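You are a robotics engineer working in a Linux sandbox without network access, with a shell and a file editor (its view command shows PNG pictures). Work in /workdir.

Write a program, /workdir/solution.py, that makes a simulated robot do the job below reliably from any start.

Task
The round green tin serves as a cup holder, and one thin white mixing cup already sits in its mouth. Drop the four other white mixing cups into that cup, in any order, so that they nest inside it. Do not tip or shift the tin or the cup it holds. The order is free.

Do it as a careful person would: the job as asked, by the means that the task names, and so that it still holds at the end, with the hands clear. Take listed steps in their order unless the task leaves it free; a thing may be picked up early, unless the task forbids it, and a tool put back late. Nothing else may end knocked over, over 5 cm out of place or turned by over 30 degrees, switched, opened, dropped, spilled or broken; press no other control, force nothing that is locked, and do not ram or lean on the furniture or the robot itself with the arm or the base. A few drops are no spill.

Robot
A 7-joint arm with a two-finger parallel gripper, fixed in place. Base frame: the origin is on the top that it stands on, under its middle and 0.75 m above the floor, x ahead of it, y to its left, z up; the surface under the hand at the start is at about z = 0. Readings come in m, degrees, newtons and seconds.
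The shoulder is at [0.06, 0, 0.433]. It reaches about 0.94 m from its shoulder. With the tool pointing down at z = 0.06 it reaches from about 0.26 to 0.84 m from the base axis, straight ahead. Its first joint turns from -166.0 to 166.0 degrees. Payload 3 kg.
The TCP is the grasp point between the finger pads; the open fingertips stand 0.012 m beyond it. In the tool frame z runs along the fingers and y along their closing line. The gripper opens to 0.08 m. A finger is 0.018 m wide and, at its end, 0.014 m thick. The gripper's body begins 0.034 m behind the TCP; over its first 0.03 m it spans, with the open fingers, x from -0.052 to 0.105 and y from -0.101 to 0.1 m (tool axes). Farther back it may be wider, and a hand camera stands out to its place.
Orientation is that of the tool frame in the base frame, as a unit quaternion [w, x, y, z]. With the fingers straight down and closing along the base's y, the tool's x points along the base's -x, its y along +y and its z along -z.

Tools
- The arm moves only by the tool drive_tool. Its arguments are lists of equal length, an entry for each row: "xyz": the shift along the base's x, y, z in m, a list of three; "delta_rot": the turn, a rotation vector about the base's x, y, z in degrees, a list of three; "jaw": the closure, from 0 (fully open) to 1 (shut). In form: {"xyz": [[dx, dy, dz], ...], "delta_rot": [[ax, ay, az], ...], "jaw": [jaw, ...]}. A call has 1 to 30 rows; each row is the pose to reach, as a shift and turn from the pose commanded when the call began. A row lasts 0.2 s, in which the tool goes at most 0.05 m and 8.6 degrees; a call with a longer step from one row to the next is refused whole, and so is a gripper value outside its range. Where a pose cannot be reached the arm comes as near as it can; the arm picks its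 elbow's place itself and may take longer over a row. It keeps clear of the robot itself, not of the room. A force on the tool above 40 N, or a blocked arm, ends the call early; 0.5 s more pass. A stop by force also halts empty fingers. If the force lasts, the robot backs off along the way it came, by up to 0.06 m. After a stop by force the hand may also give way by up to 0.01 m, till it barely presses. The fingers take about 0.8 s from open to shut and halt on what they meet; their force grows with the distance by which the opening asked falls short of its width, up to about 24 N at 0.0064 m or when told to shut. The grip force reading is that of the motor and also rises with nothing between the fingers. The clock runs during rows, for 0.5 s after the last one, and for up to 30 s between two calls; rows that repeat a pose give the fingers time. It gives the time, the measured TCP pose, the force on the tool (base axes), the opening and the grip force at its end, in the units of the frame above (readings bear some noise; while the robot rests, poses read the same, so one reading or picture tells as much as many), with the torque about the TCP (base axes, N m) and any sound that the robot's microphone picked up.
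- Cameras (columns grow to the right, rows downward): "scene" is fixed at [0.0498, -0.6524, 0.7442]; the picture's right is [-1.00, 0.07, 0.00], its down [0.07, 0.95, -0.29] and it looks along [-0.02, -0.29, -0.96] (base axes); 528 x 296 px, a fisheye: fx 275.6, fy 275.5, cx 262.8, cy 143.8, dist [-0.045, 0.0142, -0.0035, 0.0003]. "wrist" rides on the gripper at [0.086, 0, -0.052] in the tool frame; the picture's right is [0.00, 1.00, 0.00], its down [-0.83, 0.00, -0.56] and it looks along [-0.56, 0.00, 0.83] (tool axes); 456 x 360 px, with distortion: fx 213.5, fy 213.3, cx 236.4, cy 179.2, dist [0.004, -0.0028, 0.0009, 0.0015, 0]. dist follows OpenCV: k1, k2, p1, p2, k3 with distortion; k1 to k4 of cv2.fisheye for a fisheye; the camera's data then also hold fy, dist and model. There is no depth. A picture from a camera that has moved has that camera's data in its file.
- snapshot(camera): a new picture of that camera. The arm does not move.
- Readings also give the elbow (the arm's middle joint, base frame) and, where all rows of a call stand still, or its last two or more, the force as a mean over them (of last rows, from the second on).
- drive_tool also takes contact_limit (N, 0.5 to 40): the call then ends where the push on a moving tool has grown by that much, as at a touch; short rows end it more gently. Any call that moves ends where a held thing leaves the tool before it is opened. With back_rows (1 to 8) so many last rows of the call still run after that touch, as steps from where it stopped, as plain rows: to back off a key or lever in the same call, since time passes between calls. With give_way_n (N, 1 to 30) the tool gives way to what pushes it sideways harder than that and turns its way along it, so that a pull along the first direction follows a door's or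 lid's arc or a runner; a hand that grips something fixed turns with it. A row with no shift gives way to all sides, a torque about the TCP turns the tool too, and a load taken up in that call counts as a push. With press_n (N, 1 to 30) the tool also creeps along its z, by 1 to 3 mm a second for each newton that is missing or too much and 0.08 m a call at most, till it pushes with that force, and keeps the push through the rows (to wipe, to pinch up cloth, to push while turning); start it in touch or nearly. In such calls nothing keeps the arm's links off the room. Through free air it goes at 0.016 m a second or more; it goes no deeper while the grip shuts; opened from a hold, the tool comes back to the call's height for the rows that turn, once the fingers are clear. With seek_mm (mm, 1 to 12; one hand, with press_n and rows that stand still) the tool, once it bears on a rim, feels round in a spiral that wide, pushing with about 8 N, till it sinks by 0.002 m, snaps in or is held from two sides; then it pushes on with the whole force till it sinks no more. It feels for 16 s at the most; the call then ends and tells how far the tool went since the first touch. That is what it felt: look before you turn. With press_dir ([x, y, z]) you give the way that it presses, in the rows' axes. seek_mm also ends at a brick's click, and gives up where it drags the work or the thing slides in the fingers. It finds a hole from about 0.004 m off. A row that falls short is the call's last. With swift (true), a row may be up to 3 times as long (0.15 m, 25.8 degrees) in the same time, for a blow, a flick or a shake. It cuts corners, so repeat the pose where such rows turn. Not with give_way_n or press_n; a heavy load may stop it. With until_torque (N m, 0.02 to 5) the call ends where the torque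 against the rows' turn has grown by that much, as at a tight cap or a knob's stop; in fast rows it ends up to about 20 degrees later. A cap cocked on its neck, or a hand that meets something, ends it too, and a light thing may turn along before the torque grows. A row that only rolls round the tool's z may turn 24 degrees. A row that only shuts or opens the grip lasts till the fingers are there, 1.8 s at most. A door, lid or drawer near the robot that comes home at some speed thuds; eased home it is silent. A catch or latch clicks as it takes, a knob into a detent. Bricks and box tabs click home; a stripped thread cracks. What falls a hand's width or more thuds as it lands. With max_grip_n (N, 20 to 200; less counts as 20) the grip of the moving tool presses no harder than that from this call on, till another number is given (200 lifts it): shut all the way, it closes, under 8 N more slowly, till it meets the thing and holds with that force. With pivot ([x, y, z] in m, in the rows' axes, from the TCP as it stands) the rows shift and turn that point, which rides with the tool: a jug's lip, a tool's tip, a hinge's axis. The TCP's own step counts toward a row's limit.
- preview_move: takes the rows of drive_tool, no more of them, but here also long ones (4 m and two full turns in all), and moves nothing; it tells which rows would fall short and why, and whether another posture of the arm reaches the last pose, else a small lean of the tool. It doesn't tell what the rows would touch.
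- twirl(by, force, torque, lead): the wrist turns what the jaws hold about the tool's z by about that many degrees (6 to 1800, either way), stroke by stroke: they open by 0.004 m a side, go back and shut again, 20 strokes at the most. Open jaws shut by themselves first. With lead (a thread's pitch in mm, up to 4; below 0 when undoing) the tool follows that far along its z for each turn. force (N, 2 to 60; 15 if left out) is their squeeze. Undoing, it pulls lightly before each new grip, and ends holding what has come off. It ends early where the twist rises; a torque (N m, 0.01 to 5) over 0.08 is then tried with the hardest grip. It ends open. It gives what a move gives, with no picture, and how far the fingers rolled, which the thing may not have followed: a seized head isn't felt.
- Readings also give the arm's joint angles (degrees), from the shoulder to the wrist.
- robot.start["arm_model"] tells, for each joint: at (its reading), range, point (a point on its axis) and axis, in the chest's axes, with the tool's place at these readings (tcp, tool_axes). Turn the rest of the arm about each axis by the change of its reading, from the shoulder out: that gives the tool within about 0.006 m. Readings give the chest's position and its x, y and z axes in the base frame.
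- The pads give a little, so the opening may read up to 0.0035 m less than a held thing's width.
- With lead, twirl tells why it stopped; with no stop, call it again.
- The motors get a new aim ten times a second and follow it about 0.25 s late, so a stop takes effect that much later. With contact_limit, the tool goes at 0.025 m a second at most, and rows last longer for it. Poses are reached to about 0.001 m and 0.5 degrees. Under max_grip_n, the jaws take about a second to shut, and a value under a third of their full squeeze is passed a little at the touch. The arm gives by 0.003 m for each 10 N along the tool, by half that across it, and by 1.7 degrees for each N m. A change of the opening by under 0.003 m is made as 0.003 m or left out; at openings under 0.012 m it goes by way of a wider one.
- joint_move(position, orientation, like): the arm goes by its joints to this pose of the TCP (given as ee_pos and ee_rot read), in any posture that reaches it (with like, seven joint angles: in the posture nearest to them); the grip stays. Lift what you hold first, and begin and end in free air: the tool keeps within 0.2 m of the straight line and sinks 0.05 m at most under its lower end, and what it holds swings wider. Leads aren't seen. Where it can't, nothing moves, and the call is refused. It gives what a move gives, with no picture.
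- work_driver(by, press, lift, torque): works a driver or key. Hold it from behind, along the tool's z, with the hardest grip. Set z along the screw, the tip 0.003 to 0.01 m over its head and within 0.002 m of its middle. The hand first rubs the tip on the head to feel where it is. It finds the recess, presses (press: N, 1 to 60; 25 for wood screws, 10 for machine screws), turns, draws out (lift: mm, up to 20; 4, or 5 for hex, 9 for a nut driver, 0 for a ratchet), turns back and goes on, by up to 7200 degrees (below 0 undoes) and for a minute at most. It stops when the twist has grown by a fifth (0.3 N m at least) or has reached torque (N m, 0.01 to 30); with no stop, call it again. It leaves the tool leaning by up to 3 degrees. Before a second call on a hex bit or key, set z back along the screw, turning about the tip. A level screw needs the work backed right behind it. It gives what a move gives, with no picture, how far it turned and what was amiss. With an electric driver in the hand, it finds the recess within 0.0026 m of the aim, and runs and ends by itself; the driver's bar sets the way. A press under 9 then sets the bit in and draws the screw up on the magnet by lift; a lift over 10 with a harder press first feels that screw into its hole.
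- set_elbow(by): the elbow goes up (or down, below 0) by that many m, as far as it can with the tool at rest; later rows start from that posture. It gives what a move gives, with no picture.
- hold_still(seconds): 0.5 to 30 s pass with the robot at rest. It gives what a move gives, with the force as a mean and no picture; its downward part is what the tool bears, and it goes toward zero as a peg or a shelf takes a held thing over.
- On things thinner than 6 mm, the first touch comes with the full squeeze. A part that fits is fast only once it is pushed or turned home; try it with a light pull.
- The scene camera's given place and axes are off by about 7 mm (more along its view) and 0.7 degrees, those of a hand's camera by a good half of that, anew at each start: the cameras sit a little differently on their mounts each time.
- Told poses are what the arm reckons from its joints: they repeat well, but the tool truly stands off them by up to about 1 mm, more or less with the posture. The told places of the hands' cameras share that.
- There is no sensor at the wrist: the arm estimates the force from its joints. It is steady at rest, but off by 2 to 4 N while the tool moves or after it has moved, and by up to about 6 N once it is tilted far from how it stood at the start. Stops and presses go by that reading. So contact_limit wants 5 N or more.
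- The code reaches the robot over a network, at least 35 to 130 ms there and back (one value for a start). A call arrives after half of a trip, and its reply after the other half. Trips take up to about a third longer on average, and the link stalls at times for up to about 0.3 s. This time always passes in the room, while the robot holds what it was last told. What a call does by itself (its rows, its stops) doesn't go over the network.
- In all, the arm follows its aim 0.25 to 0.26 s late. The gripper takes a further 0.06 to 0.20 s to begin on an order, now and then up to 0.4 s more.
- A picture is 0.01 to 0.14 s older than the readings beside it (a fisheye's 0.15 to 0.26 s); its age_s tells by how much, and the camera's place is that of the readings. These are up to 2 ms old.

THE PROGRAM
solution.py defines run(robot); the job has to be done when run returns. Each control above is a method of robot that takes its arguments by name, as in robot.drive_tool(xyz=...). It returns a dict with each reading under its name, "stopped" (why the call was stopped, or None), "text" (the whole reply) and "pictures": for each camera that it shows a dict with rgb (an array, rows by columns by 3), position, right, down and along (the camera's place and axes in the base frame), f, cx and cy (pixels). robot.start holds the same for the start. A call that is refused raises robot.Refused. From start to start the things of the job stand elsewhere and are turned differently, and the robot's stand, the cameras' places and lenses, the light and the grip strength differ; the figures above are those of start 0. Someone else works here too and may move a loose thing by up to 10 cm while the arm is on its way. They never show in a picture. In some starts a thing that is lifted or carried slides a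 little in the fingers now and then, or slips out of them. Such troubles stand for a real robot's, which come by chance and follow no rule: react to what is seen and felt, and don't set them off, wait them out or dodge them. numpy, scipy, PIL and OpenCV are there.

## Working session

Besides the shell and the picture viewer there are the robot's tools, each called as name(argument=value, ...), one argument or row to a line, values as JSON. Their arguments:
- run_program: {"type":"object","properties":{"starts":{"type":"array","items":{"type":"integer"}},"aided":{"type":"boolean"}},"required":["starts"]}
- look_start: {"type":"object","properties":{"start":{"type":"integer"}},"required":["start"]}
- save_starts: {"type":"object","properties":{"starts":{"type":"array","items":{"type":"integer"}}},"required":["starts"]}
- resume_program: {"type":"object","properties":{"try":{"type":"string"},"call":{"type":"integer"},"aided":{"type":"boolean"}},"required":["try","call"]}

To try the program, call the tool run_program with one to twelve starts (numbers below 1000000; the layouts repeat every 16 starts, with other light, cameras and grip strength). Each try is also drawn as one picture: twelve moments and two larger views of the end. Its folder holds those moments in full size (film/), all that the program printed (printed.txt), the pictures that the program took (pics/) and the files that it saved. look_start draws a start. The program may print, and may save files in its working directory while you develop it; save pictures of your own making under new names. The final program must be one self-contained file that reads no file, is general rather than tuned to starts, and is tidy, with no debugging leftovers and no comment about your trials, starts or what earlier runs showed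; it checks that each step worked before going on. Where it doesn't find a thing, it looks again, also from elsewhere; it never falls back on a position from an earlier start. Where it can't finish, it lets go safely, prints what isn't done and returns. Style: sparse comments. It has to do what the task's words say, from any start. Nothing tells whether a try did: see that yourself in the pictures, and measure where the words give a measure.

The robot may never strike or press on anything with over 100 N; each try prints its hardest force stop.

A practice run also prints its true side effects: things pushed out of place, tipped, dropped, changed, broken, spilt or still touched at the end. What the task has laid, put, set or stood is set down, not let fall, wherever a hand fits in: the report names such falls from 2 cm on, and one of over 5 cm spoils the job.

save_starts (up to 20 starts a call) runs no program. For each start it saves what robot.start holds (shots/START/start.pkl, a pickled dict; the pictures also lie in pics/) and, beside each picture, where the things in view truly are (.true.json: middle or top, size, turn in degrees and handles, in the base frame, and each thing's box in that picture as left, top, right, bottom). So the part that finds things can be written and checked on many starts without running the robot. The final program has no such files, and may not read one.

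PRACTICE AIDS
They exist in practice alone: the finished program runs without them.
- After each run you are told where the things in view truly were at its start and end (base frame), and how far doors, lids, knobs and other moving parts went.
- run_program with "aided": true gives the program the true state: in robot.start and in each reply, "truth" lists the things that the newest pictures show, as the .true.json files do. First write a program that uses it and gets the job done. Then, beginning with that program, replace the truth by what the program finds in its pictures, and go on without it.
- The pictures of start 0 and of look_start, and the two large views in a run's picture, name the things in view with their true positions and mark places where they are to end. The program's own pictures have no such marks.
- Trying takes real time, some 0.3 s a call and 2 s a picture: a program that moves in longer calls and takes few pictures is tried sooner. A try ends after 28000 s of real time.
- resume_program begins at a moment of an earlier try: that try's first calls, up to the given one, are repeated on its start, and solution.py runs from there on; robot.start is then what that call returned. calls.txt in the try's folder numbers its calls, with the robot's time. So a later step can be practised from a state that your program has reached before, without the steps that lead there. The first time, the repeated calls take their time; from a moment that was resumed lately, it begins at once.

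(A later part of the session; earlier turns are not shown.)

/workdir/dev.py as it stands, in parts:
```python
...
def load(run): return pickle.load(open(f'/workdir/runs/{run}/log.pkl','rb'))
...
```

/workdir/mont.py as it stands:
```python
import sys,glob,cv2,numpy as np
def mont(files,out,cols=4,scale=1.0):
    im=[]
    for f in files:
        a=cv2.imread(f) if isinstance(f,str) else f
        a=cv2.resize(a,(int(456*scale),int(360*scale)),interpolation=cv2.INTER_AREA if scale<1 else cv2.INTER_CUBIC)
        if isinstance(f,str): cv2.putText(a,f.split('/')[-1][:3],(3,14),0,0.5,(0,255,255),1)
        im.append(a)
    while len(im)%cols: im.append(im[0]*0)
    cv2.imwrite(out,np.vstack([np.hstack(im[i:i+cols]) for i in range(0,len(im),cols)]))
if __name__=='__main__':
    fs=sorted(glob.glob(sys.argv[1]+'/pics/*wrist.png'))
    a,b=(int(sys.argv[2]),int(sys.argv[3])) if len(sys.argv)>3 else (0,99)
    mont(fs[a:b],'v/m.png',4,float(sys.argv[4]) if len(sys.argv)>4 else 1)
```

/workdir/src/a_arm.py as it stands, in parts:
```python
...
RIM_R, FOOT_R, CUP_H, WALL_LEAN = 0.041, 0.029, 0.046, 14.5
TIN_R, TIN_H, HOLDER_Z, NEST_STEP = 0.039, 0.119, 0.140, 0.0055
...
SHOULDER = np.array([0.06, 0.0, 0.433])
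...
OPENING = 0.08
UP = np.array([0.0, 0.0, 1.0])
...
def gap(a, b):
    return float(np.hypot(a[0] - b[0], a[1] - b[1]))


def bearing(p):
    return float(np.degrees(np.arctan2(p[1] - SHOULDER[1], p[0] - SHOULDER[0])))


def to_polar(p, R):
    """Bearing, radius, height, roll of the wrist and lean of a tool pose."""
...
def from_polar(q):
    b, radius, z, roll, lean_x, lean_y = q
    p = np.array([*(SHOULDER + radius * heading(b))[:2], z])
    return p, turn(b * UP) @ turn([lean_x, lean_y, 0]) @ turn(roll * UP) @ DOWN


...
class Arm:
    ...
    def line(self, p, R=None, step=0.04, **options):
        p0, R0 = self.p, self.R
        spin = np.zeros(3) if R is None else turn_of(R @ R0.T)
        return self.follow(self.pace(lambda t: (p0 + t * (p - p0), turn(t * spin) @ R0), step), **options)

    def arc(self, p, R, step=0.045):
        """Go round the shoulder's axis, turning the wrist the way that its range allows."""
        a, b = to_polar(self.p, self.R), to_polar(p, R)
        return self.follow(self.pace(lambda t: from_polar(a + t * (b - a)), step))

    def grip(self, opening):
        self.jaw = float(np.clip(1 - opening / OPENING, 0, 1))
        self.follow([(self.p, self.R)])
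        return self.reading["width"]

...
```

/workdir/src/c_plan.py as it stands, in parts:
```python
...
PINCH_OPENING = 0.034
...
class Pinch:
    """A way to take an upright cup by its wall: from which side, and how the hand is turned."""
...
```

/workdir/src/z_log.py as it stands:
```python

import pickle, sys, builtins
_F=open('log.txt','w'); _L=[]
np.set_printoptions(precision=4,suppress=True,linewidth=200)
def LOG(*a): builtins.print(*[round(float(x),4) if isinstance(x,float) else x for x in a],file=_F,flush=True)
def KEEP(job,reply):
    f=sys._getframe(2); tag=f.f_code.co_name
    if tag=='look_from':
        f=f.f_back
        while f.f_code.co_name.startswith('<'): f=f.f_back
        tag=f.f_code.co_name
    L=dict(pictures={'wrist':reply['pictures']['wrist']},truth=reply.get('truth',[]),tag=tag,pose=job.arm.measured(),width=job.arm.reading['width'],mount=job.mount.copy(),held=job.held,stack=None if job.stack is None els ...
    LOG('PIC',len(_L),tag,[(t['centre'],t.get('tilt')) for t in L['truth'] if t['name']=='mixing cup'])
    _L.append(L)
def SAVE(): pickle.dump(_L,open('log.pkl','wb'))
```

View /workdir/runs/006_start23/film.png

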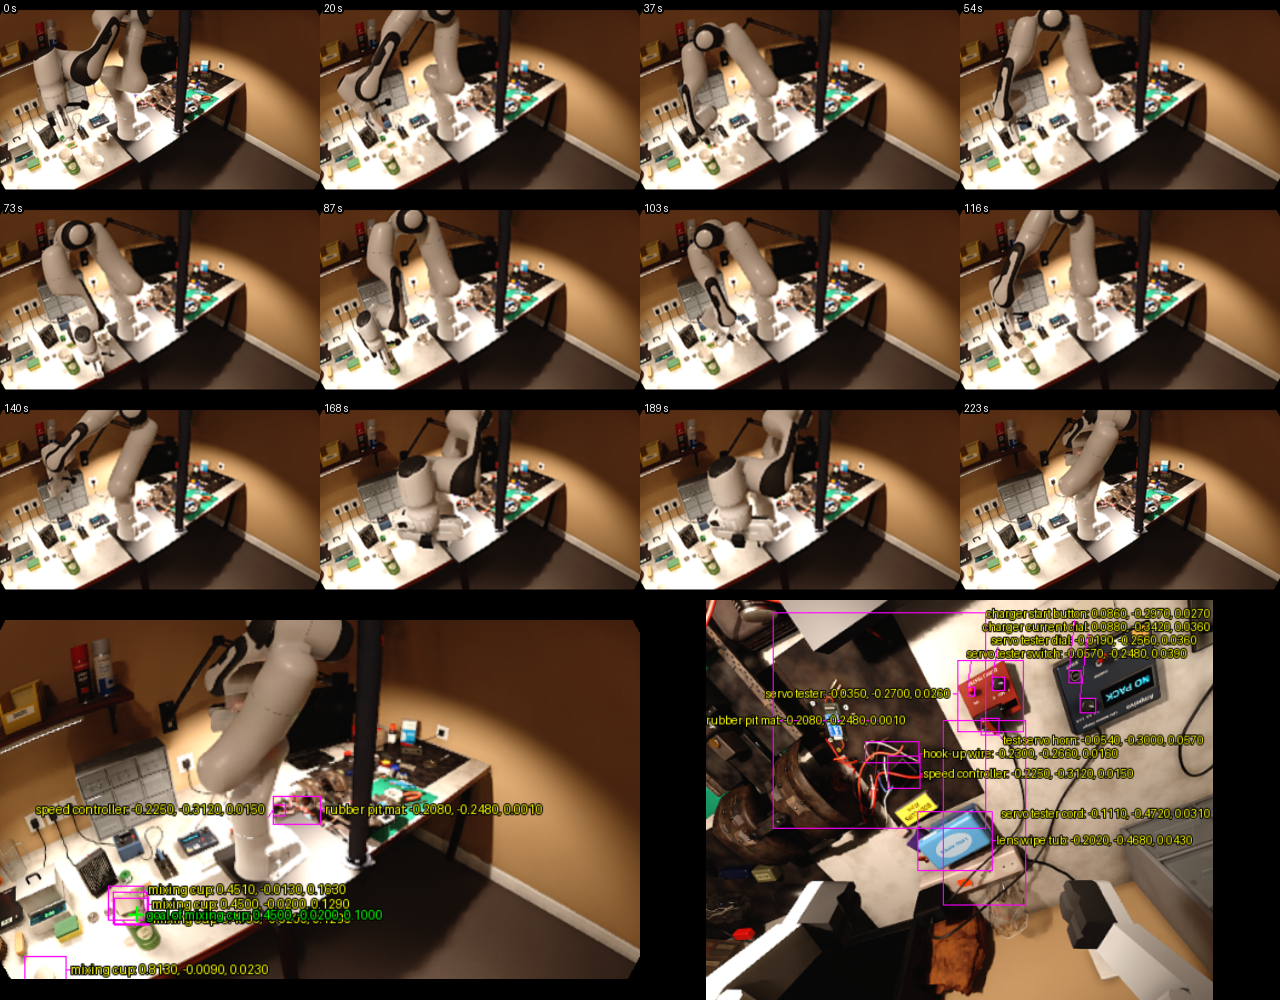

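```bash
cd /workdir && grep -v '^preview' runs/006_start23/log.txt | cut -c1-210 | awk '/^pinch/{n++} n>=3' | head -42; python mont.py runs/006_start23 21 29 0.7
```

```text
pinch [ 0.1912 -0.1121  0.046 ] (0, 1, 0, 14) 5.2579 0.0243
pinch [ 0.1912 -0.1121  0.046 ] (0, -1, 0, 14) 5.4441 0.0243
drive [ 0.2995 -0.1123  0.245 ] [115. -12.  26.] err [ 0.3 -0.2  0. ] 0.3 F [1.9, 0.3, 3.0] w 0.0339  [ -13  -12   -8  162  -13   58 -100] 100.2
drive [ 0.2659 -0.1123  0.14  ] [119. -14.  25.] err [-0.  -0.2  0.3] 0.1 F [2.2, -0.1, 1.5] w 0.0339  [-14   8 -10 166 -18  34 -97] 101.8
PIC 21 confirm [([0.45, -0.02, 0.129], 0), ([0.813, -0.009, 0.023], 0), ([0.45, -0.02, 0.123], 0), ([0.192, -0.112, 0.023], 0), ([0.45, -0.02, 0.118], 0)]
confirm 0.8012 [ 0.1917 -0.1138  0.0467] []
drive [ 0.2445 -0.1138  0.07  ] [122. -15.  24.] err [0.2 0.  0.5] 0.1 F [2.0, 0.3, 3.0] w 0.0339  [-17  25 -10 163 -25  19 -91] 103.4
PIC 22 confirm [([0.45, -0.02, 0.129], 0), ([0.813, -0.009, 0.023], 0), ([0.45, -0.02, 0.123], 0), ([0.192, -0.112, 0.023], 0), ([0.45, -0.02, 0.118], 0)]
confirm 0.8491 [ 0.1915 -0.1145  0.0464] []
drive [ 0.2437 -0.1144  0.0699] [122. -15.  24.] err [-0.4  0.1  0.4] 0.1 F [1.4, 0.0, 3.0] w 0.0339  [-17  25 -10 163 -25  19 -91] 104.9
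drive [ 0.2295 -0.1151  0.0437] [124. -16.  24.] err [-0.3 -0.6  0.6] 0.1 F [2.3, -1.2, 3.4] w 0.0339  [-15  32 -13 162 -27  13 -90] 106.9
drive [ 0.2295 -0.1151  0.0436] [124. -16.  24.] err [-0.3 -0.6  0.5] 0.1 F [2.3, -0.9, 3.2] w 0.0  [-15  32 -13 162 -27  13 -90] 108.1
drive [ 0.2395 -0.1153  0.0554] [123. -15.  24.] err [-0.1 -0.8  0.3] 0.1 F [0.9, -1.1, 2.9] w 0.0  [-16  29 -11 162 -26  16 -90] 109.3
PIC 23 pick [([0.45, -0.02, 0.129], 0), ([0.813, -0.009, 0.023], 0), ([0.45, -0.02, 0.123], 0), ([0.196, -0.116, 0.044], 14), ([0.45, -0.02, 0.118], 0)]
held 0.7862 [array([0.0044, 0.0388, 0.0081]), array([ 0.0193,  0.2578, -0.966 ])]
drive [ 0.2992 -0.1122  0.2451] [115. -12.  26.] err [-0.  -0.1  0.1] 0.2 F [1.4, 1.1, 1.1] w 0.0  [ -17  -12   -3  162  -12   58 -101] 111.8
drive [ 0.4519 -0.0599  0.255 ] [ 6. 15.  2.] err [-0.1  0.3  0. ] 0.3 F [-0.9, 0.1, 1.2] w 0.0  [-14  -4   2 154  25  37 -30] 115.8
PIC 24 sight [([0.45, -0.02, 0.129], 0), ([0.813, -0.009, 0.023], 0), ([0.45, -0.02, 0.123], 0), ([0.452, -0.021, 0.234], 1), ([0.45, -0.02, 0.118], 0)]
held 0.6546 [array([0.0019, 0.04  , 0.01  ]), array([ 0.0407,  0.2625, -0.9641])]
sight 0.604 [-0.0005  0.0001  0.0005]
drive [ 0.4495 -0.062   0.2042] [ 6. 15.  4.] err [ 0.2 -0.3 -0.5] 0.3 F [0.3, 1.3, 2.2] w 0.0  [-13   4   2 153  29  31 -35] 117.2
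PIC 25 sight [([0.45, -0.02, 0.129], 0), ([0.813, -0.009, 0.023], 0), ([0.45, -0.02, 0.123], 0), ([0.449, -0.023, 0.183], 2), ([0.45, -0.02, 0.118], 0)]
held 0.7209 [array([0.003 , 0.0376, 0.0074]), array([ 0.0201,  0.2662, -0.9637])]
sight 0.7372 [-0.0007 -0.0002  0.0002]
drive [ 0.4501 -0.0588  0.2027] [ 5. 15.  3.] err [-0.2  0.1 -0. ] 0.2 F [0.5, 0.2, 2.8] w 0.0  [-13   4   2 153  32  29 -36] 118.7
PIC 26 sight [([0.45, -0.02, 0.129], 0), ([0.813, -0.009, 0.023], 0), ([0.45, -0.02, 0.123], 0), ([0.451, -0.02, 0.182], 1), ([0.45, -0.02, 0.118], 0)]
held 0.6867 [array([0.0029, 0.0378, 0.0071]), array([ 0.0168,  0.2693, -0.9629])]
sight 0.7342 [-0.0005  0.0001  0.0001]
drive [ 0.45   -0.059   0.2026] [ 5. 16.  2.] err [-0.3 -0.1 -0.1] 0.3 F [-0.1, 0.0, 1.2] w 0.0  [-13   4   3 153  33  29 -37] 120.1
drive [ 0.4497 -0.0589  0.1699] [ 5. 16.  2.] err [-0.6 -0.   0.2] 0.3 F [0.9, 1.4, 2.4] w 0.0  [-14  11   4 152  38  25 -42] 122.2
drive [ 0.4496 -0.0588  0.1699] [ 5. 16.  2.] err [-0.7  0.1  0.2] 0.3 F [0.7, 1.3, 2.2] w 0.0218  [-14  11   4 152  38  25 -42] 123.4
drive [ 0.4507 -0.0682  0.2034] [ 7. 16.  3.] err [0.3 0.1 0. ] 0.3 F [-1.0, 1.9, 2.1] w 0.0218  [-14   5   2 153  32  30 -38] 124.7
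drive [ 0.4505 -0.0684  0.2451] [ 7. 16.  3.] err [ 0.1 -0.1  0.1] 0.3 F [-0.9, 1.7, 1.0] w 0.0218  [-14  -3   1 153  27  36 -33] 125.9
drive [ 0.4401 -0.0212  0.2403] [10.  0. -0.] err [-0.4  0.4 -0.2] 0.4 F [-1.1, -0.5, 2.7] w 0.08  [-12  -6   9 160   2  26 -12] 127.5
PIC 27 measure_stack [([0.45, -0.02, 0.129], 0), ([0.813, -0.009, 0.023], 0), ([0.45, -0.02, 0.123], 0), ([0.451, -0.013, 0.163], 50), ([0.45, -0.02, 0.118], 0)]
drive [ 0.4604 -0.0563  0.2821] [115.   0.   0.] err [-0.1 -0.2  0.1] 0.2 F [-0.2, 0.3, 1.7] w 0.08  [  -4   -9   -4  155   -1   35 -114] 131.9
PIC 28 measure_stack [([0.45, -0.02, 0.129], 0), ([0.813, -0.009, 0.023], 0), ([0.45, -0.02, 0.123], 0), ([0.451, -0.013, 0.163], 50), ([0.45, -0.02, 0.118], 0)]
measure (0.3257228864516672, array([ 0.4512, -0.0163,  0.1639]), array([-0.0605, -0.0867,  0.9944]))
drive [ 0.3996 -0.0179  0.3598] [-0.  0.  8.] err [ 0.1 -0.  -0.2] 0.2 F [1.4, -0.2, 1.1] w 0.08  [-18 -28  15 156   8  60  -6] 137.6
PIC 29 stack_candidates [([0.45, -0.02, 0.129], 0), ([0.813, -0.009, 0.023], 0), ([0.45, -0.02, 0.123], 0), ([0.451, -0.013, 0.163], 50), ([0.45, -0.02, 0.118], 0)]
search -3.0165 0.4247 [ 0.5711 -0.1255  0.1528]
drive [ 0.3275 -0.2093  0.3599] [-0. -0.  8.] err [-0.4  0.1 -0.1] 0.3 F [1.2, 1.3, 0.8] w 0.08  [-39 -27   1 156   0  60   0] 140.5
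```

View /workdir/v/m.png

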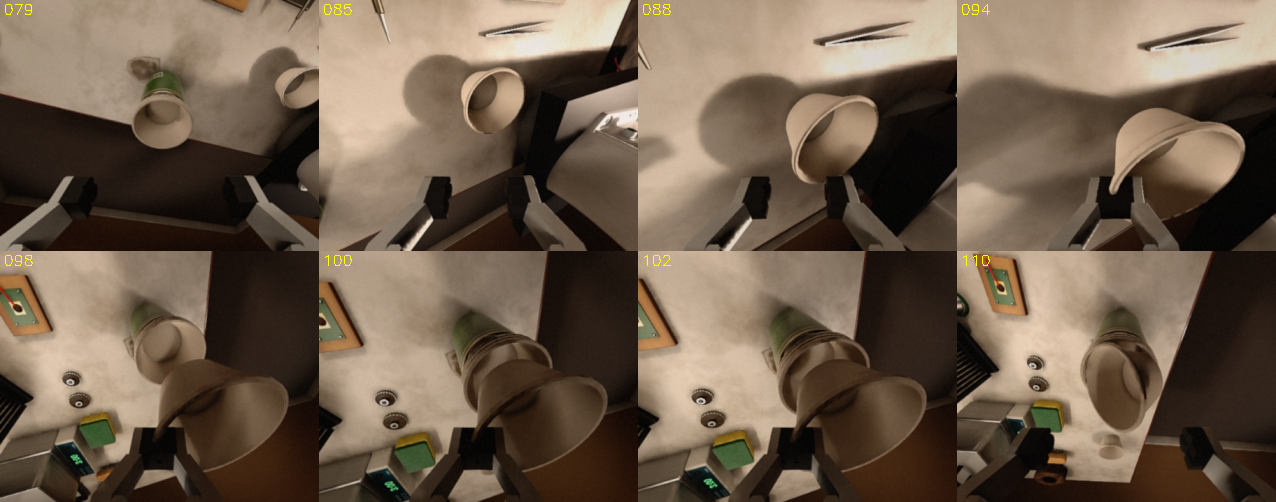

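```bash
cd /workdir && sed -n 100,110p runs/006_start23/calls.txt; cat > src/e3.py <<'EOF'

def run(robot):
    arm=Arm(robot); arm.jaw=1.0
    def snap(t):
        L=robot.snapshot(camera='wrist'); print(t,[(x['centre'],x['tilt']) for x in L['truth'] if x['name']=='mixing cup' and x['centre'][2]>0.13], arm.reading['width'])
    snap('in')
    arm.grip(0.022); snap('open')
    p=arm.p.copy()
    for d in (0.005,0.01,0.02,0.035):
        arm.line(p-d*arm.R[:,2]); snap(d)
EOF
cat src/a_arm.py src/e3.py src/z_log.py > solution.py
```

```text
100 148.3 s drive_tool
101 148.4 s snapshot
102 152.7 s drive_tool
103 152.8 s snapshot
104 158.8 s drive_tool
105 161.6 s drive_tool
106 161.7 s snapshot
107 167.8 s drive_tool
108 169.4 s drive_tool
109 169.5 s snapshot
110 173.7 s drive_tool
```

```bash
cd /workdir && grep -n ' 12[0-5]\.' runs/006_start23/calls.txt
```

```text
85:85 120.1 s drive_tool
86:86 122.2 s drive_tool
87:87 123.4 s drive_tool
88:88 124.7 s drive_tool
89:89 125.9 s drive_tool
```

resume_program(
  try="006_start23",
  call=86,
  aided=true,
)

```text
start 23: the program ran to its end; ended at 129 s after 11 calls; force stops 0; side effects: none; picture: runs/007_start23/film.png
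truly, at the start (base frame, m): mixing cup middle [0.306, 0.029, 0.023], turned 1.0 degrees; cup top [0.45, -0.02, 0.1], turned 180.0 degrees; mixing cup middle [0.813, -0.009, 0.023], turned 53.0 degrees; mixing cup middle [0.348, -0.086, 0.023], turned -177.0 degrees; mixing cup middle [0.192, -0.112, 0.023], turned -172.0 degrees; mixing cup middle [0.45, -0.02, 0.117], turned 180.0 degrees; tea tin middle [0.45, -0.02, 0.06], turned 180.0 degrees
truly, at the end (base frame, m): mixing cup middle [0.45, -0.02, 0.129], turned 7.0 degrees; cup top [0.45, -0.02, 0.1], turned 180.0 degrees; mixing cup middle [0.813, -0.009, 0.023], turned 53.0 degrees; mixing cup middle [0.45, -0.02, 0.123], turned 153.0 degrees; mixing cup middle [0.45, -0.02, 0.134], turned 100.0 degrees; mixing cup middle [0.45, -0.02, 0.118], turned 180.0 degrees; tea tin middle [0.45, -0.02, 0.06], turned -180.0 degrees; circuit board jig middle [0.4, -0.215, 0.007], turned 180.0 degrees; small gear middle [0.54, -0.195, 0.008], turned 180.0 degrees; large gear middle [0.6, -0.2, 0.008], turned 180.0 degrees; fume fan rotor middle [0.529, -0.329, 0.07], turned to -0.0 degrees (shut 0.0, open 360.0); solder reel middle [0.417, -0.31, 0.013], turned 180.0 degrees; fume fan middle [0.53, -0.33, 0.065], turned -160.0 degrees; soldering iron middle [0.285, -0.266, 0.033], turned -180.0 degrees; sponge middle [0.7, -0.185, 0.016]; soldering iron rest middle [0.285, -0.285, 0.021], turned 0.0 degrees
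truly, parts that move: fume fan rotor turns from 0 (shut) to 360 (open) degrees: -0 at the start, -0 to -0 on the way, -0 at the end; ultrasonic bath start button slides from 0 (shut) to 2 (open) mm: -0 at the start, -0 to -0 on the way, -0 at the end
in [([0.45, -0.02, 0.149], 2)] 0.0
open [([0.45, -0.02, 0.134], 0)] 0.0218
0.005 [([0.45, -0.02, 0.134], 0)] 0.0218
0.01 [([0.45, -0.02, 0.134], 0)] 0.0218
0.02 [([0.45, -0.02, 0.134], 0)] 0.0218
0.035 [([0.45, -0.02, 0.134], 0)] 0.0218
```

```bash
cd /workdir && cat > src/e4.py <<'EOF'

def run(robot):
    arm=Arm(robot); rng=np.random.default_rng(1); log=[]
    def snap(tag):
        L=robot.snapshot(camera='wrist'); C=[(np.array(t['centre']),t['tilt']) for t in L['truth'] if t['name']=='mixing cup']
        LOG('PIC',len(log),tag,C); log.append(tag); return C
    tin=[np.array([*t['top'][:2],HOLDER_Z]) for t in robot.start['truth'] if t['name']=='cup'][0]
    b=bearing(tin)
    arm.arc(*from_polar([b,0.48,0.32,0,0,12])); C=snap('s')
    c=min([x for x,t in C if x[2]<0.03],key=lambda x:abs(gap(x,SHOULDER)-0.68)); home=c.copy(); n=0
    first=True
    for k in range(90):
        side=b+rng.choice([-90,90])+rng.uniform(-20,20); rim=np.array([*c[:2],CUP_H])
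        pin=Pinch(rim+[*rng.normal(0,0.0015,2),rng.uniform(-.002,.002)],side,1 if (side-b)>0 else -1,0,0)
        if abs(to_polar(pin.p,pin.R)[3])>90: pin=Pinch(rim+[*rng.normal(0,0.0015,2),0],side,-1 if (side-b)>0 else 1,0,0)
        arm.jaw=1-PINCH_OPENING/OPENING
        near=pin.p-0.035*pin.R[:,2]
        if first: arm.arc(near+0.1*UP,pin.R); first=False
        arm.line(near,pin.R); C=snap('near'); x,t=min(C,key=lambda q:np.linalg.norm(q[0]-c))
        if gap(x,c)>0.003: c=x; arm.line(near+0.03*UP); print('moved',k,end='; '); continue
        arm.line(pin.p); arm.grip(0)
        ok=arm.line(pin.p+0.17*UP) and arm.line(pin.p+(home-c)*[1,1,0]+0.015*UP)
        if not ok:
            print('STOP',k,arm.reading['stopped'],arm.p.round(3),snap('stop')); robot.hold_still(seconds=1); arm.line(np.array([*arm.p[:2],0.25])); arm.grip(0.08); C=snap('stop2'); x,t=min(C,key=lambda q:np.linalg.norm(q[0]-c)); print(x,t)
            if t>5: break
            c=x; continue
        arm.grip(0.022); C=snap('open'); x,t=min(C,key=lambda q:np.linalg.norm(q[0]-home)); n+=1
        if x[2]>0.025 or t>3 or gap(x,home)>0.012:
            print('ODD',k,x,t,len(log)-1,end=' -> ')
            arm.line(arm.p-0.035*arm.R[:,2]); C=snap('odd'); x,t=min(C,key=lambda q:np.linalg.norm(q[0]-home)); print(x,t)
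            if t>5: break
        else: arm.line(arm.p-0.035*arm.R[:,2])
        c=x
    print('releases',n)
EOF
cat src/a_arm.py src/c_plan.py src/e4.py src/z_log.py > solution.py
```

```text
(no output)
```

run_program(
  starts=[23,26,22],
  aided=true,
)

```text
start 23: the program ran to its end; ended at 982 s after 815 calls; force stops 0; side effects: none; picture: runs/008_start23/film.png
truly, at the start (base frame, m): mixing cup middle [0.306, 0.029, 0.023], turned 1.0 degrees; cup top [0.45, -0.02, 0.1], turned 180.0 degrees; mixing cup middle [0.813, -0.009, 0.023], turned 53.0 degrees; mixing cup middle [0.348, -0.086, 0.023], turned -177.0 degrees; mixing cup middle [0.192, -0.112, 0.023], turned -172.0 degrees; mixing cup middle [0.45, -0.02, 0.117], turned 180.0 degrees; tea tin middle [0.45, -0.02, 0.06], turned 180.0 degrees
truly, at the end (base frame, m): mixing cup middle [0.306, 0.029, 0.023], turned 1.0 degrees; cup top [0.45, -0.02, 0.1], turned 180.0 degrees; mixing cup middle [0.815, -0.012, 0.023], turned 85.0 degrees; mixing cup middle [0.348, -0.086, 0.023], turned -177.0 degrees; mixing cup middle [0.192, -0.112, 0.023], turned -172.0 degrees; nail brush middle [0.91, -0.205, 0.017], turned -90.0 degrees; sponge middle [0.7, -0.185, 0.016]; ultrasonic bath middle [0.76, -0.309, 0.065], turned 180.0 degrees; large gear middle [0.6, -0.2, 0.008], turned 180.0 degrees; ultrasonic bath lid middle [0.76, -0.33, 0.146], turned 180.0 degrees; crawler wheel middle [1.045, -0.23, 0.021], turned -129.0 degrees; top tool chest drawer middle [0.75, -0.068, -0.201], slid to 0.0 (shut 0.0, open 0.375); small gear middle [0.54, -0.195, 0.008], turned 180.0 degrees; mixing cup middle [0.45, -0.02, 0.117], turned 180.0 degrees; tea tin middle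 [0.45, -0.02, 0.06], turned 180.0 degrees; fume fan rotor middle [0.529, -0.329, 0.07], turned to -0.0 degrees (shut 0.0, open 360.0)
truly, parts that move: ultrasonic bath start button slides from 0 (shut) to 2 (open) mm: -0 at the start, -0 to -0 on the way, -0 at the end; fume fan rotor turns from 0 (shut) to 360 (open) degrees: -0 at the start, -0 to -0 on the way, -0 at the end; top tool chest drawer slides from 0 (shut) to 375 (open) mm: 0 at the start, 0 to 0 on the way, 0 at the end; second tool chest drawer slides from 0 (shut) to 375 (open) mm: 0 at the start, 0 to 0 on the way, 0 at the end; kitchen scale tare button slides from 0 (shut) to 2 (open) mm: -0 at the start, -0 to -0 on the way, -0 at the end
ODD 44 [ 0.813 -0.012  0.027] 9 90 -> [ 0.812 -0.011  0.023] 0
ODD 64 [ 0.813 -0.006  0.027] 8 131 -> [ 0.813 -0.007  0.023] 0
releases 90

start 26: the program ran to its end; ended at 951 s after 818 calls; force stops 1, the hardest at 40 N; side effects: none; picture: runs/008_start26/film.png
truly, at the start (base frame, m): mixing cup middle [0.777, 0.066, 0.023], turned -116.0 degrees; cup top [0.45, 0.02, 0.1], turned 0.0 degrees; mixing cup middle [0.218, 0.077, 0.023], turned -101.0 degrees; mixing cup middle [0.584, 0.087, 0.023], turned -140.0 degrees; mixing cup middle [0.92, 0.12, 0.023], turned 42.0 degrees; fume fan switch middle [0.372, 0.325, 0.143], turned to -22.0 degrees (shut -22.0, open 22.0); spray can middle [0.52, 0.56, 0.661], turned 0.0 degrees; fume fan middle [0.37, 0.33, 0.065], turned 20.0 degrees; soldering heat dial middle [0.502, 0.434, 0.075], turned to 0.0 degrees (shut 0.0, open 140.0); soldering station switch middle [0.548, 0.427, 0.077], turned to -22.0 degrees (shut -22.0, open 22.0); top left parts cabinet drawer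 middle [0.471, 0.691, 0.233], slid to 0.0 (shut 0.0, open 0.125); shock absorber middle [0.451, 0.681, 0.213], turned 90.0 degrees; shock absorber middle [0.491, 0.681, 0.213], turned 90.0 degrees; spray can middle [0.6, 0.56, 0.661], turned 20.0 degrees; solder reel middle [0.483, 0.31, 0.013], turned 0.0 degrees; soldering station middle [0.52, 0.456, 0.032], turned 0.0 degrees
truly, at the end (base frame, m): mixing cup middle [0.774, 0.065, 0.023], turned -89.0 degrees; cup top [0.45, 0.02, 0.1], turned 0.0 degrees; mixing cup middle [0.218, 0.077, 0.023], turned -101.0 degrees; mixing cup middle [0.584, 0.087, 0.023], turned -140.0 degrees; mixing cup middle [0.92, 0.12, 0.023], turned 42.0 degrees; tweezers leg middle [0.761, 0.182, 0.004], turned to -0.0 degrees (shut 0.0, open 6.0); tweezers middle [0.77, 0.189, 0.005], turned 4.0 degrees; charging tile middle [0.785, 0.243, 0.003], turned 0.0 degrees; servo tester dial middle [0.919, 0.256, 0.036], turned to 0.0 degrees (shut 0.0, open 140.0); charger start button middle [0.814, 0.297, 0.027], slid to -0.0 (shut 0.0, open 0.002); servo tester switch middle [0.957, 0.248, 0.039], turned to -22.0 degrees (shut -22.0, open 22.0); servo tester middle [0.935, 0.27, 0.026], turned 0.0 degrees; battery charger middle [0.77, 0.33, 0.013], turned 0.0 degrees; test servo horn middle [0.954, 0.301, 0.057], turned to -20.0 degrees (shut -60.0, open 60.0); charger current dial middle [0.812, 0.342, 0.036], turned to 0.0 degrees (shut 0.0, open 100.0); soldering iron middle [0.615, 0.266, 0.033], turned 0.0 degrees
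truly, parts that move: fume fan switch turns from -22 (shut) to 22 (open) degrees: -22 at the start, -22 to -22 on the way, -22 at the end; soldering heat dial turns from 0 (shut) to 140 (open) degrees: 0 at the start, 0 to 0 on the way, 0 at the end; soldering station switch turns from -22 (shut) to 22 (open) degrees: -22 at the start, -22 to -22 on the way, -22 at the end; top left parts cabinet drawer slides from 0 (shut) to 125 (open) mm: 0 at the start, 0 to 0 on the way, 0 at the end; tweezers leg turns from 0 (shut) to 6 (open) degrees: -0 at the start, -0 to -0 on the way, -0 at the end; fume fan rotor turns from 0 (shut) to 360 (open) degrees: -0 at the start, -0 to -0 on the way, -0 at the end; servo tester dial turns from 0 (shut) to 140 (open) degrees: 0 at the start, 0 to 0 on the way, 0 at the end; servo tester switch turns from -22 (shut) to 22 (open) degrees: -22 at the start, -22 to -22 on the way, -22 at the end
STOP 5 stopped in row 6: the held thing left the tool; the commanded pose is now the measured one [0.787 0.028 0.062] [(array([0.768, 0.06 , 0.023]), 0), (array([0.218, 0.077, 0.023]), 0), (array([0.584, 0.087, 0.023]), 0), (array([0.92 , 0.12 , 0.023]), 0)]
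[0.768 0.06  0.023] 0
moved 6; ODD 13 [0.812 0.092 0.023] 0 28 -> [0.812 0.092 0.023] 0
ODD 25 [0.778 0.063 0.027] 9 53 -> [0.778 0.064 0.023] 0
STOP 51 stopped in row 7: the held thing left the tool; the commanded pose is now the measured one [0.775 0.021 0.214] [(array([0.78 , 0.057, 0.026]), 1), (array([0.218, 0.077, 0.023]), 0), (array([0.584, 0.087, 0.023]), 0), (array([0.92 , 0.12 , 0.023]), 0)]
[0.782 0.058 0.023] 0
STOP 54 stopped in row 5: the held thing left the tool; the commanded pose is now the measured one [0.774 0.026 0.102] [(array([0.728, 0.083, 0.023]), 0), (array([0.218, 0.077, 0.023]), 0), (array([0.584, 0.087, 0.023]), 0), (array([0.92 , 0.12 , 0.023]), 0)]
[0.728 0.083 0.023] 0
STOP 57 stopped in row 6: the held thing left the tool; the commanded pose is now the measured one [0.781 0.102 0.211] [(array([0.803, 0.05 , 0.023]), 0), (array([0.218, 0.077, 0.023]), 0), (array([0.584, 0.087, 0.023]), 0), (array([0.92 , 0.12 , 0.023]), 0)]
[0.803 0.05  0.023] 0
STOP 58 stopped in row 6: the held thing left the tool; the commanded pose is now the measured one [0.768 0.028 0.073] [(array([0.797, 0.097, 0.023]), 0), (array([0.218, 0.077, 0.023]), 0), (array([0.584, 0.087, 0.023]), 0), (array([0.92 , 0.12 , 0.023]), 0)]
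[0.797 0.097 0.023] 0
ODD 70 [0.777 0.059 0.025] 4 148 -> [0.777 0.06  0.023] 0
releases 84

start 22: the program ran to its end; ended at 799 s after 905 calls; force stops 0; side effects: none; picture: runs/008_start22/film.png
truly, at the start (base frame, m): mixing cup middle [0.605, -0.043, 0.023], turned 10.0 degrees; cup top [0.45, 0.02, 0.1], turned 0.0 degrees; mixing cup middle [0.213, -0.036, 0.023], turned 172.0 degrees; mixing cup middle [0.57, 0.095, 0.023], turned 53.0 degrees; mixing cup middle [0.873, -0.018, 0.023], turned -81.0 degrees; mixing cup middle [0.45, 0.02, 0.117], turned 0.0 degrees; tea tin middle [0.45, 0.02, 0.06], turned 0.0 degrees
truly, at the end (base frame, m): mixing cup middle [0.605, -0.043, 0.023], turned 10.0 degrees; cup top [0.45, 0.02, 0.1], turned 0.0 degrees; mixing cup middle [0.213, -0.036, 0.023], turned 172.0 degrees; mixing cup middle [0.57, 0.095, 0.023], turned 53.0 degrees; mixing cup middle [0.933, -0.05, 0.023], turned -80.0 degrees; contact cleaner can middle [1.135, 0.001, 0.064], turned -11.0 degrees; servo plug middle [1.036, 0.136, 0.005], turned 35.0 degrees; servo lead middle [1.152, 0.068, 0.067]; tool case lid middle [1.163, -0.017, 0.04], turned to -0.0 degrees (shut 0.0, open 170.0); tweezers leg middle [0.761, 0.182, 0.004], turned to -0.0 degrees (shut 0.0, open 6.0); tweezers middle [0.77, 0.189, 0.005], turned 4.0 degrees; servo tester switch middle [0.957, 0.248, 0.039], turned to -22.0 degrees (shut -22.0, open 22.0); servo tester dial middle [0.919, 0.256, 0.036], turned to 0.0 degrees (shut 0.0, open 140.0); tool case middle [1.167, -0.017, 0.011], turned -6.0 degrees; battery power plug middle [1.236, 0.049, 0.108], turned 117.0 degrees; charging tile middle [0.785, 0.243, 0.003], turned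 0.0 degrees
truly, parts that move: tweezers leg turns from 0 (shut) to 6 (open) degrees: -0 at the start, -0 to -0 on the way, -0 at the end; fume fan rotor turns from 0 (shut) to 360 (open) degrees: -0 at the start, -0 to -0 on the way, -0 at the end; servo tester dial turns from 0 (shut) to 140 (open) degrees: 0 at the start, 0 to 0 on the way, 0 at the end; servo tester switch turns from -22 (shut) to 22 (open) degrees: -22 at the start, -22 to -22 on the way, -22 at the end; tool case lid turns from 0 (shut) to 170 (open) degrees: -0 at the start, -0 to -0 on the way, -0 at the end; test servo horn turns from -60 (shut) to 60 (open) degrees: -20 at the start, -20 to -20 on the way, -20 at the end; charger mode switch turns from -22 (shut) to 22 (open) degrees: -22 at the start, -22 to -22 on the way, -22 at the end; charger start button slides from 0 (shut) to 2 (open) mm: -0 at the start, -0 to -0 on the way, -0 at the end
([ 0.605, -0.043,  0.023]), 0), (array([ 0.213, -0.036,  0.023]), 0), (array([0.57 , 0.095, 0.023]), 0), (array([ 0.933, -0.05 ,  0.023]), 0)]
[ 0.933 -0.05   0.023] 0
STOP 79 None [ 0.881 -0.058  0.237] [(array([ 0.605, -0.043,  0.023]), 0), (array([ 0.213, -0.036,  0.023]), 0), (array([0.57 , 0.095, 0.023]), 0), (array([ 0.933, -0.05 ,  0.023]), 0)]
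[ 0.933 -0.05   0.023] 0
STOP 80 None [ 0.881 -0.059  0.241] [(array([ 0.605, -0.043,  0.023]), 0), (array([ 0.213, -0.036,  0.023]), 0), (array([0.57 , 0.095, 0.023]), 0), (array([ 0.933, -0.05 ,  0.023]), 0)]
[ 0.933 -0.05   0.023] 0
STOP 81 None [ 0.881 -0.053  0.234] [(array([ 0.605, -0.043,  0.023]), 0), (array([ 0.213, -0.036,  0.023]), 0), (array([0.57 , 0.095, 0.023]), 0), (array([ 0.933, -0.05 ,  0.023]), 0)]
[ 0.933 -0.05   0.023] 0
STOP 82 None [ 0.881 -0.05   0.238] [(array([ 0.605, -0.043,  0.023]), 0), (array([ 0.213, -0.036,  0.023]), 0), (array([0.57 , 0.095, 0.023]), 0), (array([ 0.933, -0.05 ,  0.023]), 0)]
[ 0.933 -0.05   0.023] 0
STOP 83 None [ 0.881 -0.052  0.24 ] [(array([ 0.605, -0.043,  0.023]), 0), (array([ 0.213, -0.036,  0.023]), 0), (array([0.57 , 0.095, 0.023]), 0), (array([ 0.933, -0.05 ,  0.023]), 0)]
[ 0.933 -0.05   0.023] 0
STOP 84 None [ 0.882 -0.054  0.24 ] [(array([ 0.605, -0.043,  0.023]), 0), (array([ 0.213, -0.036,  0.023]), 0), (array([0.57 , 0.095, 0.023]), 0), (array([ 0.933, -0.05 ,  0.023]), 0)]
[ 0.933 -0.05   0.023] 0
STOP 85 None [ 0.881 -0.051  0.238] [(array([ 0.605, -0.043,  0.023]), 0), (array([ 0.213, -0.036,  0.023]), 0), (array([0.57 , 0.095, 0.023]), 0), (array([ 0.933, -0.05 ,  0.023]), 0)]
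[ 0.933 -0.05   0.023] 0
STOP 86 None [ 0.881 -0.051  0.241] [(array([ 0.605, -0.043,  0.023]), 0), (array([ 0.213, -0.036,  0.023]), 0), (array([0.57 , 0.095, 0.023]), 0), (array([ 0.933, -0.05 ,  0.023]), 0)]
[ 0.933 -0.05   0.023] 0
STOP 87 None [ 0.881 -0.054  0.24 ] [(array([ 0.605, -0.043,  0.023]), 0), (array([ 0.213, -0.036,  0.023]), 0), (array([0.57 , 0.095, 0.023]), 0), (array([ 0.933, -0.05 ,  0.023]), 0)]
[ 0.933 -0.05   0.023] 0
STOP 88 None [ 0.881 -0.049  0.232] [(array([ 0.605, -0.043,  0.023]), 0), (array([ 0.213, -0.036,  0.023]), 0), (array([0.57 , 0.095, 0.023]), 0), (array([ 0.933, -0.05 ,  0.023]), 0)]
[ 0.933 -0.05   0.023] 0
STOP 89 None [ 0.881 -0.051  0.24 ] [(array([ 0.605, -0.043,  0.023]), 0), (array([ 0.213, -0.036,  0.023]), 0), (array([0.57 , 0.095, 0.023]), 0), (array([ 0.933, -0.05 ,  0.023]), 0)]
[ 0.933 -0.05   0.023] 0
releases 2
```

```bash
cd /workdir && python - <<'EOF'
import glob,cv2,numpy as np
ims=[]
for r,idx in(('008_start23',(88,90,131)),('008_start26',(53,148,28))):
    fs=sorted(glob.glob(f'runs/{r}/pics/*wrist.png'),key=lambda f:int(f.split('/')[-1].split('_')[0]))
    print(len(fs),fs[:2],fs[-1])
    for i in idx:
        if i+1<len(fs): a=cv2.imread(fs[i+1])[120:340,100:380]; ims.append(cv2.resize(a,None,fx=1.6,fy=1.6,interpolation=cv2.INTER_CUBIC))
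while len(ims)%3: ims.append(ims[0]*0)
cv2.imwrite('v/z.png',np.vstack([np.hstack(ims[i:i+3]) for i in range(0,len(ims),3)]))
EOF
grep -n 'limit at 40' runs/008_start26/log.txt | cut -c1-200; grep -B6 'limit at 40' runs/008_start26/log.txt | cut -c1-150
```

```text
184 ['runs/008_start23/pics/000_wrist.png', 'runs/008_start23/pics/002_wrist.png'] runs/008_start23/pics/873_wrist.png
189 ['runs/008_start26/pics/000_wrist.png', 'runs/008_start26/pics/002_wrist.png'] runs/008_start26/pics/875_wrist.png
295:drive [0.7733 0.0283 0.058 ] [-8. 14. -2.] err [ 0.2 -0.3  1.3] 0.1 F [-0.1, -0.7, -0.5] w 0.0136 stopped in row 1: the force on the tool passed its limit at 40 N (the readings are from after the 
drive [0.7748 0.0193 0.0761] [-7. 14. -2.] err [0.5 0.5 0.5] 0.1 F [-0.4, 0.2, -1.5] w 0.0339  [ 11  62 -16  78  40  46 -21] 339.0
PIC 67 near [(array([0.779, 0.065, 0.023]), 0), (array([0.218, 0.077, 0.023]), 0), (array([0.584, 0.087, 0.023]), 0), (array([0.92 , 0.12 , 0.023]), 0
drive [0.7757 0.027  0.0413] [-7. 14. -2.] err [ 0.6 -0.6 -0.4] 0.2 F [0.0, -1.0, 0.8] w 0.0339  [ 11  66 -14  75  41  45 -20] 340.2
drive [0.7758 0.0271 0.0414] [-7. 14. -2.] err [ 0.7 -0.5 -0.3] 0.2 F [0.0, -0.9, 0.9] w 0.0  [ 11  66 -14  75  41  45 -20] 341.4
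drive [0.7758 0.0276 0.2121] [-7. 14. -2.] err [0.7 0.  0.4] 0.2 F [0.2, -1.0, -1.1] w 0.0  [ 15  46 -20  85  36  55 -16] 343.4
drive [0.773  0.0284 0.0568] [-7. 14. -2.] err [-0.1 -0.2  0.1] 0.2 F [-0.1, -0.9, -0.1] w 0.0  [ 12  64 -15  77  41  45 -20] 345.4
drive [0.7733 0.0283 0.058 ] [-8. 14. -2.] err [ 0.2 -0.3  1.3] 0.1 F [-0.1, -0.7, -0.5] w 0.0136 stopped in row 1: the force on the tool passed its l
```

View /workdir/v/z.png

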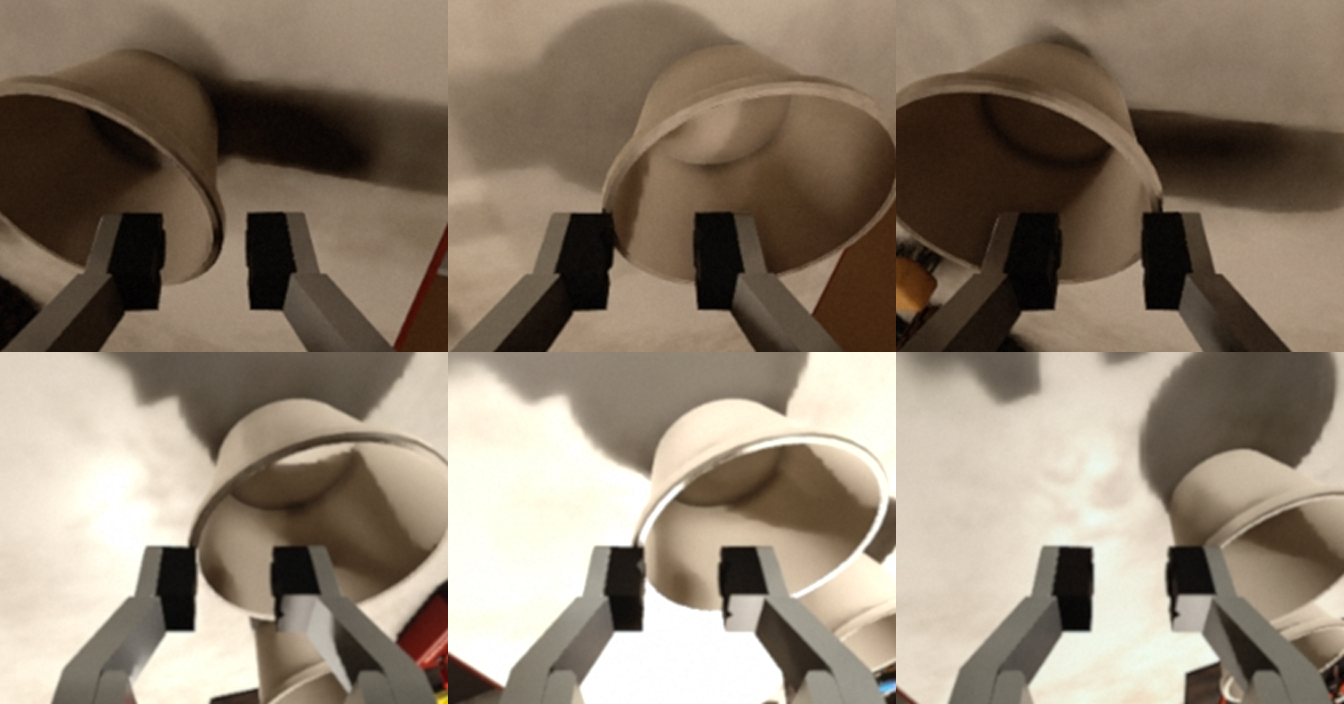

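```bash
cd /workdir && cat > src/e4.py <<'EOF'

import json
CONFIGS=[(0,0.003),(0.001,0.003),(0.002,0.003),(0.003,0.003)]
N=24
def run(robot):
    global PINCH_DEPTH
    arm=Arm(robot); rng=np.random.default_rng(1); out=open('data.jsonl','w')
    def cups(L): return [t for t in L['truth'] if t['name']=='mixing cup']
    def me(L,c):
        t=min(cups(L),key=lambda t:np.linalg.norm(np.array(t['centre'])-c)); return t
    tin=[np.array([*t['top'][:2],HOLDER_Z]) for t in robot.start['truth'] if t['name']=='cup'][0]
    b=bearing(tin)
    arm.arc(*from_polar([b,0.48,0.32,0,0,12])); L=robot.snapshot(camera='wrist')
    c=min([np.array(t['centre']) for t in cups(L) if t['centre'][2]<0.03],key=lambda x:abs(gap(x,SHOULDER)-0.72)); home=c.copy()
    LOG(cups(L)[0])
    for k in range(N):
        w,PINCH_DEPTH=CONFIGS[k%len(CONFIGS)]
        side=b+90+rng.uniform(-15,15); rim=np.array([*c[:2],CUP_H])
        pin=Pinch(rim+[*rng.normal(0,0.0012,2),rng.uniform(-.001,.001)],side,1,0,0)
        arm.jaw=1-PINCH_OPENING/OPENING
        near=pin.p-0.035*pin.R[:,2]
        if not k: arm.arc(near+0.1*UP,pin.R)
        arm.line(near,pin.R); t0=me(robot.snapshot(camera='wrist'),c); x=np.array(t0['centre'])
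        if gap(x,c)>0.003: c=x; arm.line(near+0.03*UP); continue
        arm.line(pin.p); arm.grip(w); r0=arm.reading
        arm.line(pin.p+(home-c)*[1,1,0]+0.015*UP); r1=arm.reading; ta=me(r1,home); t1=me(robot.snapshot(camera='wrist'),home)
        arm.grip(0.022); st=arm.reading['stopped']; t2=me(robot.snapshot(camera='wrist'),home)
        arm.line(arm.p-0.035*arm.R[:,2])
        LOG('CYCLE',k,w,round(side),'w',r0['width'],r1['width'],'F',r0['grasp_force'],r1['grasp_force'],ta['centre'],[(t['centre'],t['tilt'],t['turn']) for t in (t0,t1,t2)],st)
        c=np.array(t2['centre'])
        if t2['tilt']>20: break
EOF
python - <<'EOF'
import pickle,json,glob
print(json.load(open(glob.glob('/workdir/shots/0/pics/*wrist*.true.json')[0])) if 0 else '')
L=pickle.load(open('/workdir/runs/006_start25/log.pkl','rb'))
print([t for t in L[3]['truth'] if t['name']=='mixing cup'][0])
EOF
cat src/a_arm.py src/c_plan.py src/e4.py src/z_log.py > solution.py
```

```text
{'name': 'mixing cup', 'centre': [0.588, -0.039, 0.023], 'size': [0.082, 0.082, 0.046], 'yaw': 103.0, 'tilt': 0, 'foot_top_z': [0.0, 0.046]}
```

```bash
cd /workdir && sed -i "s/t\['turn'\]/t['yaw']/" src/e4.py && cat src/a_arm.py src/c_plan.py src/e4.py src/z_log.py > solution.py
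```

```text
(no output)
```

run_program(
  starts=[25],
  aided=true,
)

```text
start 25: the program ran to its end; ended at 179 s after 219 calls; force stops 0; side effects: none; picture: runs/009_start25/film.png
truly, at the start (base frame, m): mixing cup middle [0.588, -0.039, 0.023], turned 103.0 degrees; cup top [0.45, 0.02, 0.1], turned 0.0 degrees; mixing cup middle [0.341, 0.0, 0.023], turned -124.0 degrees; mixing cup middle [0.496, 0.12, 0.023], turned -12.0 degrees; mixing cup middle [0.764, 0.083, 0.023], turned 102.0 degrees; mixing cup middle [0.45, 0.02, 0.117], turned 0.0 degrees; tea tin middle [0.45, 0.02, 0.06], turned 0.0 degrees
truly, at the end (base frame, m): mixing cup middle [0.588, -0.039, 0.023], turned 103.0 degrees; cup top [0.45, 0.02, 0.1], turned 0.0 degrees; mixing cup middle [0.341, 0.0, 0.023], turned -124.0 degrees; mixing cup middle [0.496, 0.12, 0.023], turned -12.0 degrees; mixing cup middle [0.764, 0.081, 0.023], turned 94.0 degrees; tweezers leg middle [0.761, 0.182, 0.004], turned to -0.0 degrees (shut 0.0, open 6.0); tweezers middle [0.77, 0.189, 0.005], turned 4.0 degrees; charging tile middle [0.785, 0.243, 0.003], turned 0.0 degrees; servo tester dial middle [0.919, 0.256, 0.036], turned to 0.0 degrees (shut 0.0, open 140.0); battery charger middle [0.77, 0.33, 0.013], turned 0.0 degrees; servo tester switch middle [0.957, 0.248, 0.039], turned to -22.0 degrees (shut -22.0, open 22.0); servo tester middle [0.935, 0.27, 0.026], turned 0.0 degrees; soldering iron middle [0.615, 0.266, 0.033], turned 0.0 degrees; soldering iron rest middle [0.615, 0.285, 0.021], turned -180.0 degrees; servo plug middle [1.036, 0.136, 0.005], turned 35.0 degrees; circuit board jig middle [0.5, 0.215, 0.007], turned 0.0 degrees
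truly, parts that move: tweezers leg turns from 0 (shut) to 6 (open) degrees: -0 at the start, -0 to -0 on the way, -0 at the end; fume fan rotor turns from 0 (shut) to 360 (open) degrees: -0 at the start, -0 to -0 on the way, -0 at the end; servo tester dial turns from 0 (shut) to 140 (open) degrees: 0 at the start, 0 to 0 on the way, 0 at the end; charger current dial turns from 0 (shut) to 100 (open) degrees: 0 at the start, 0 to 0 on the way, 0 at the end; servo tester switch turns from -22 (shut) to 22 (open) degrees: -22 at the start, -22 to -22 on the way, -22 at the end; test servo horn turns from -60 (shut) to 60 (open) degrees: -20 at the start, -20 to -20 on the way, -20 at the end; charger start button slides from 0 (shut) to 2 (open) mm: -0 at the start, -0 to -0 on the way, -0 at the end
```

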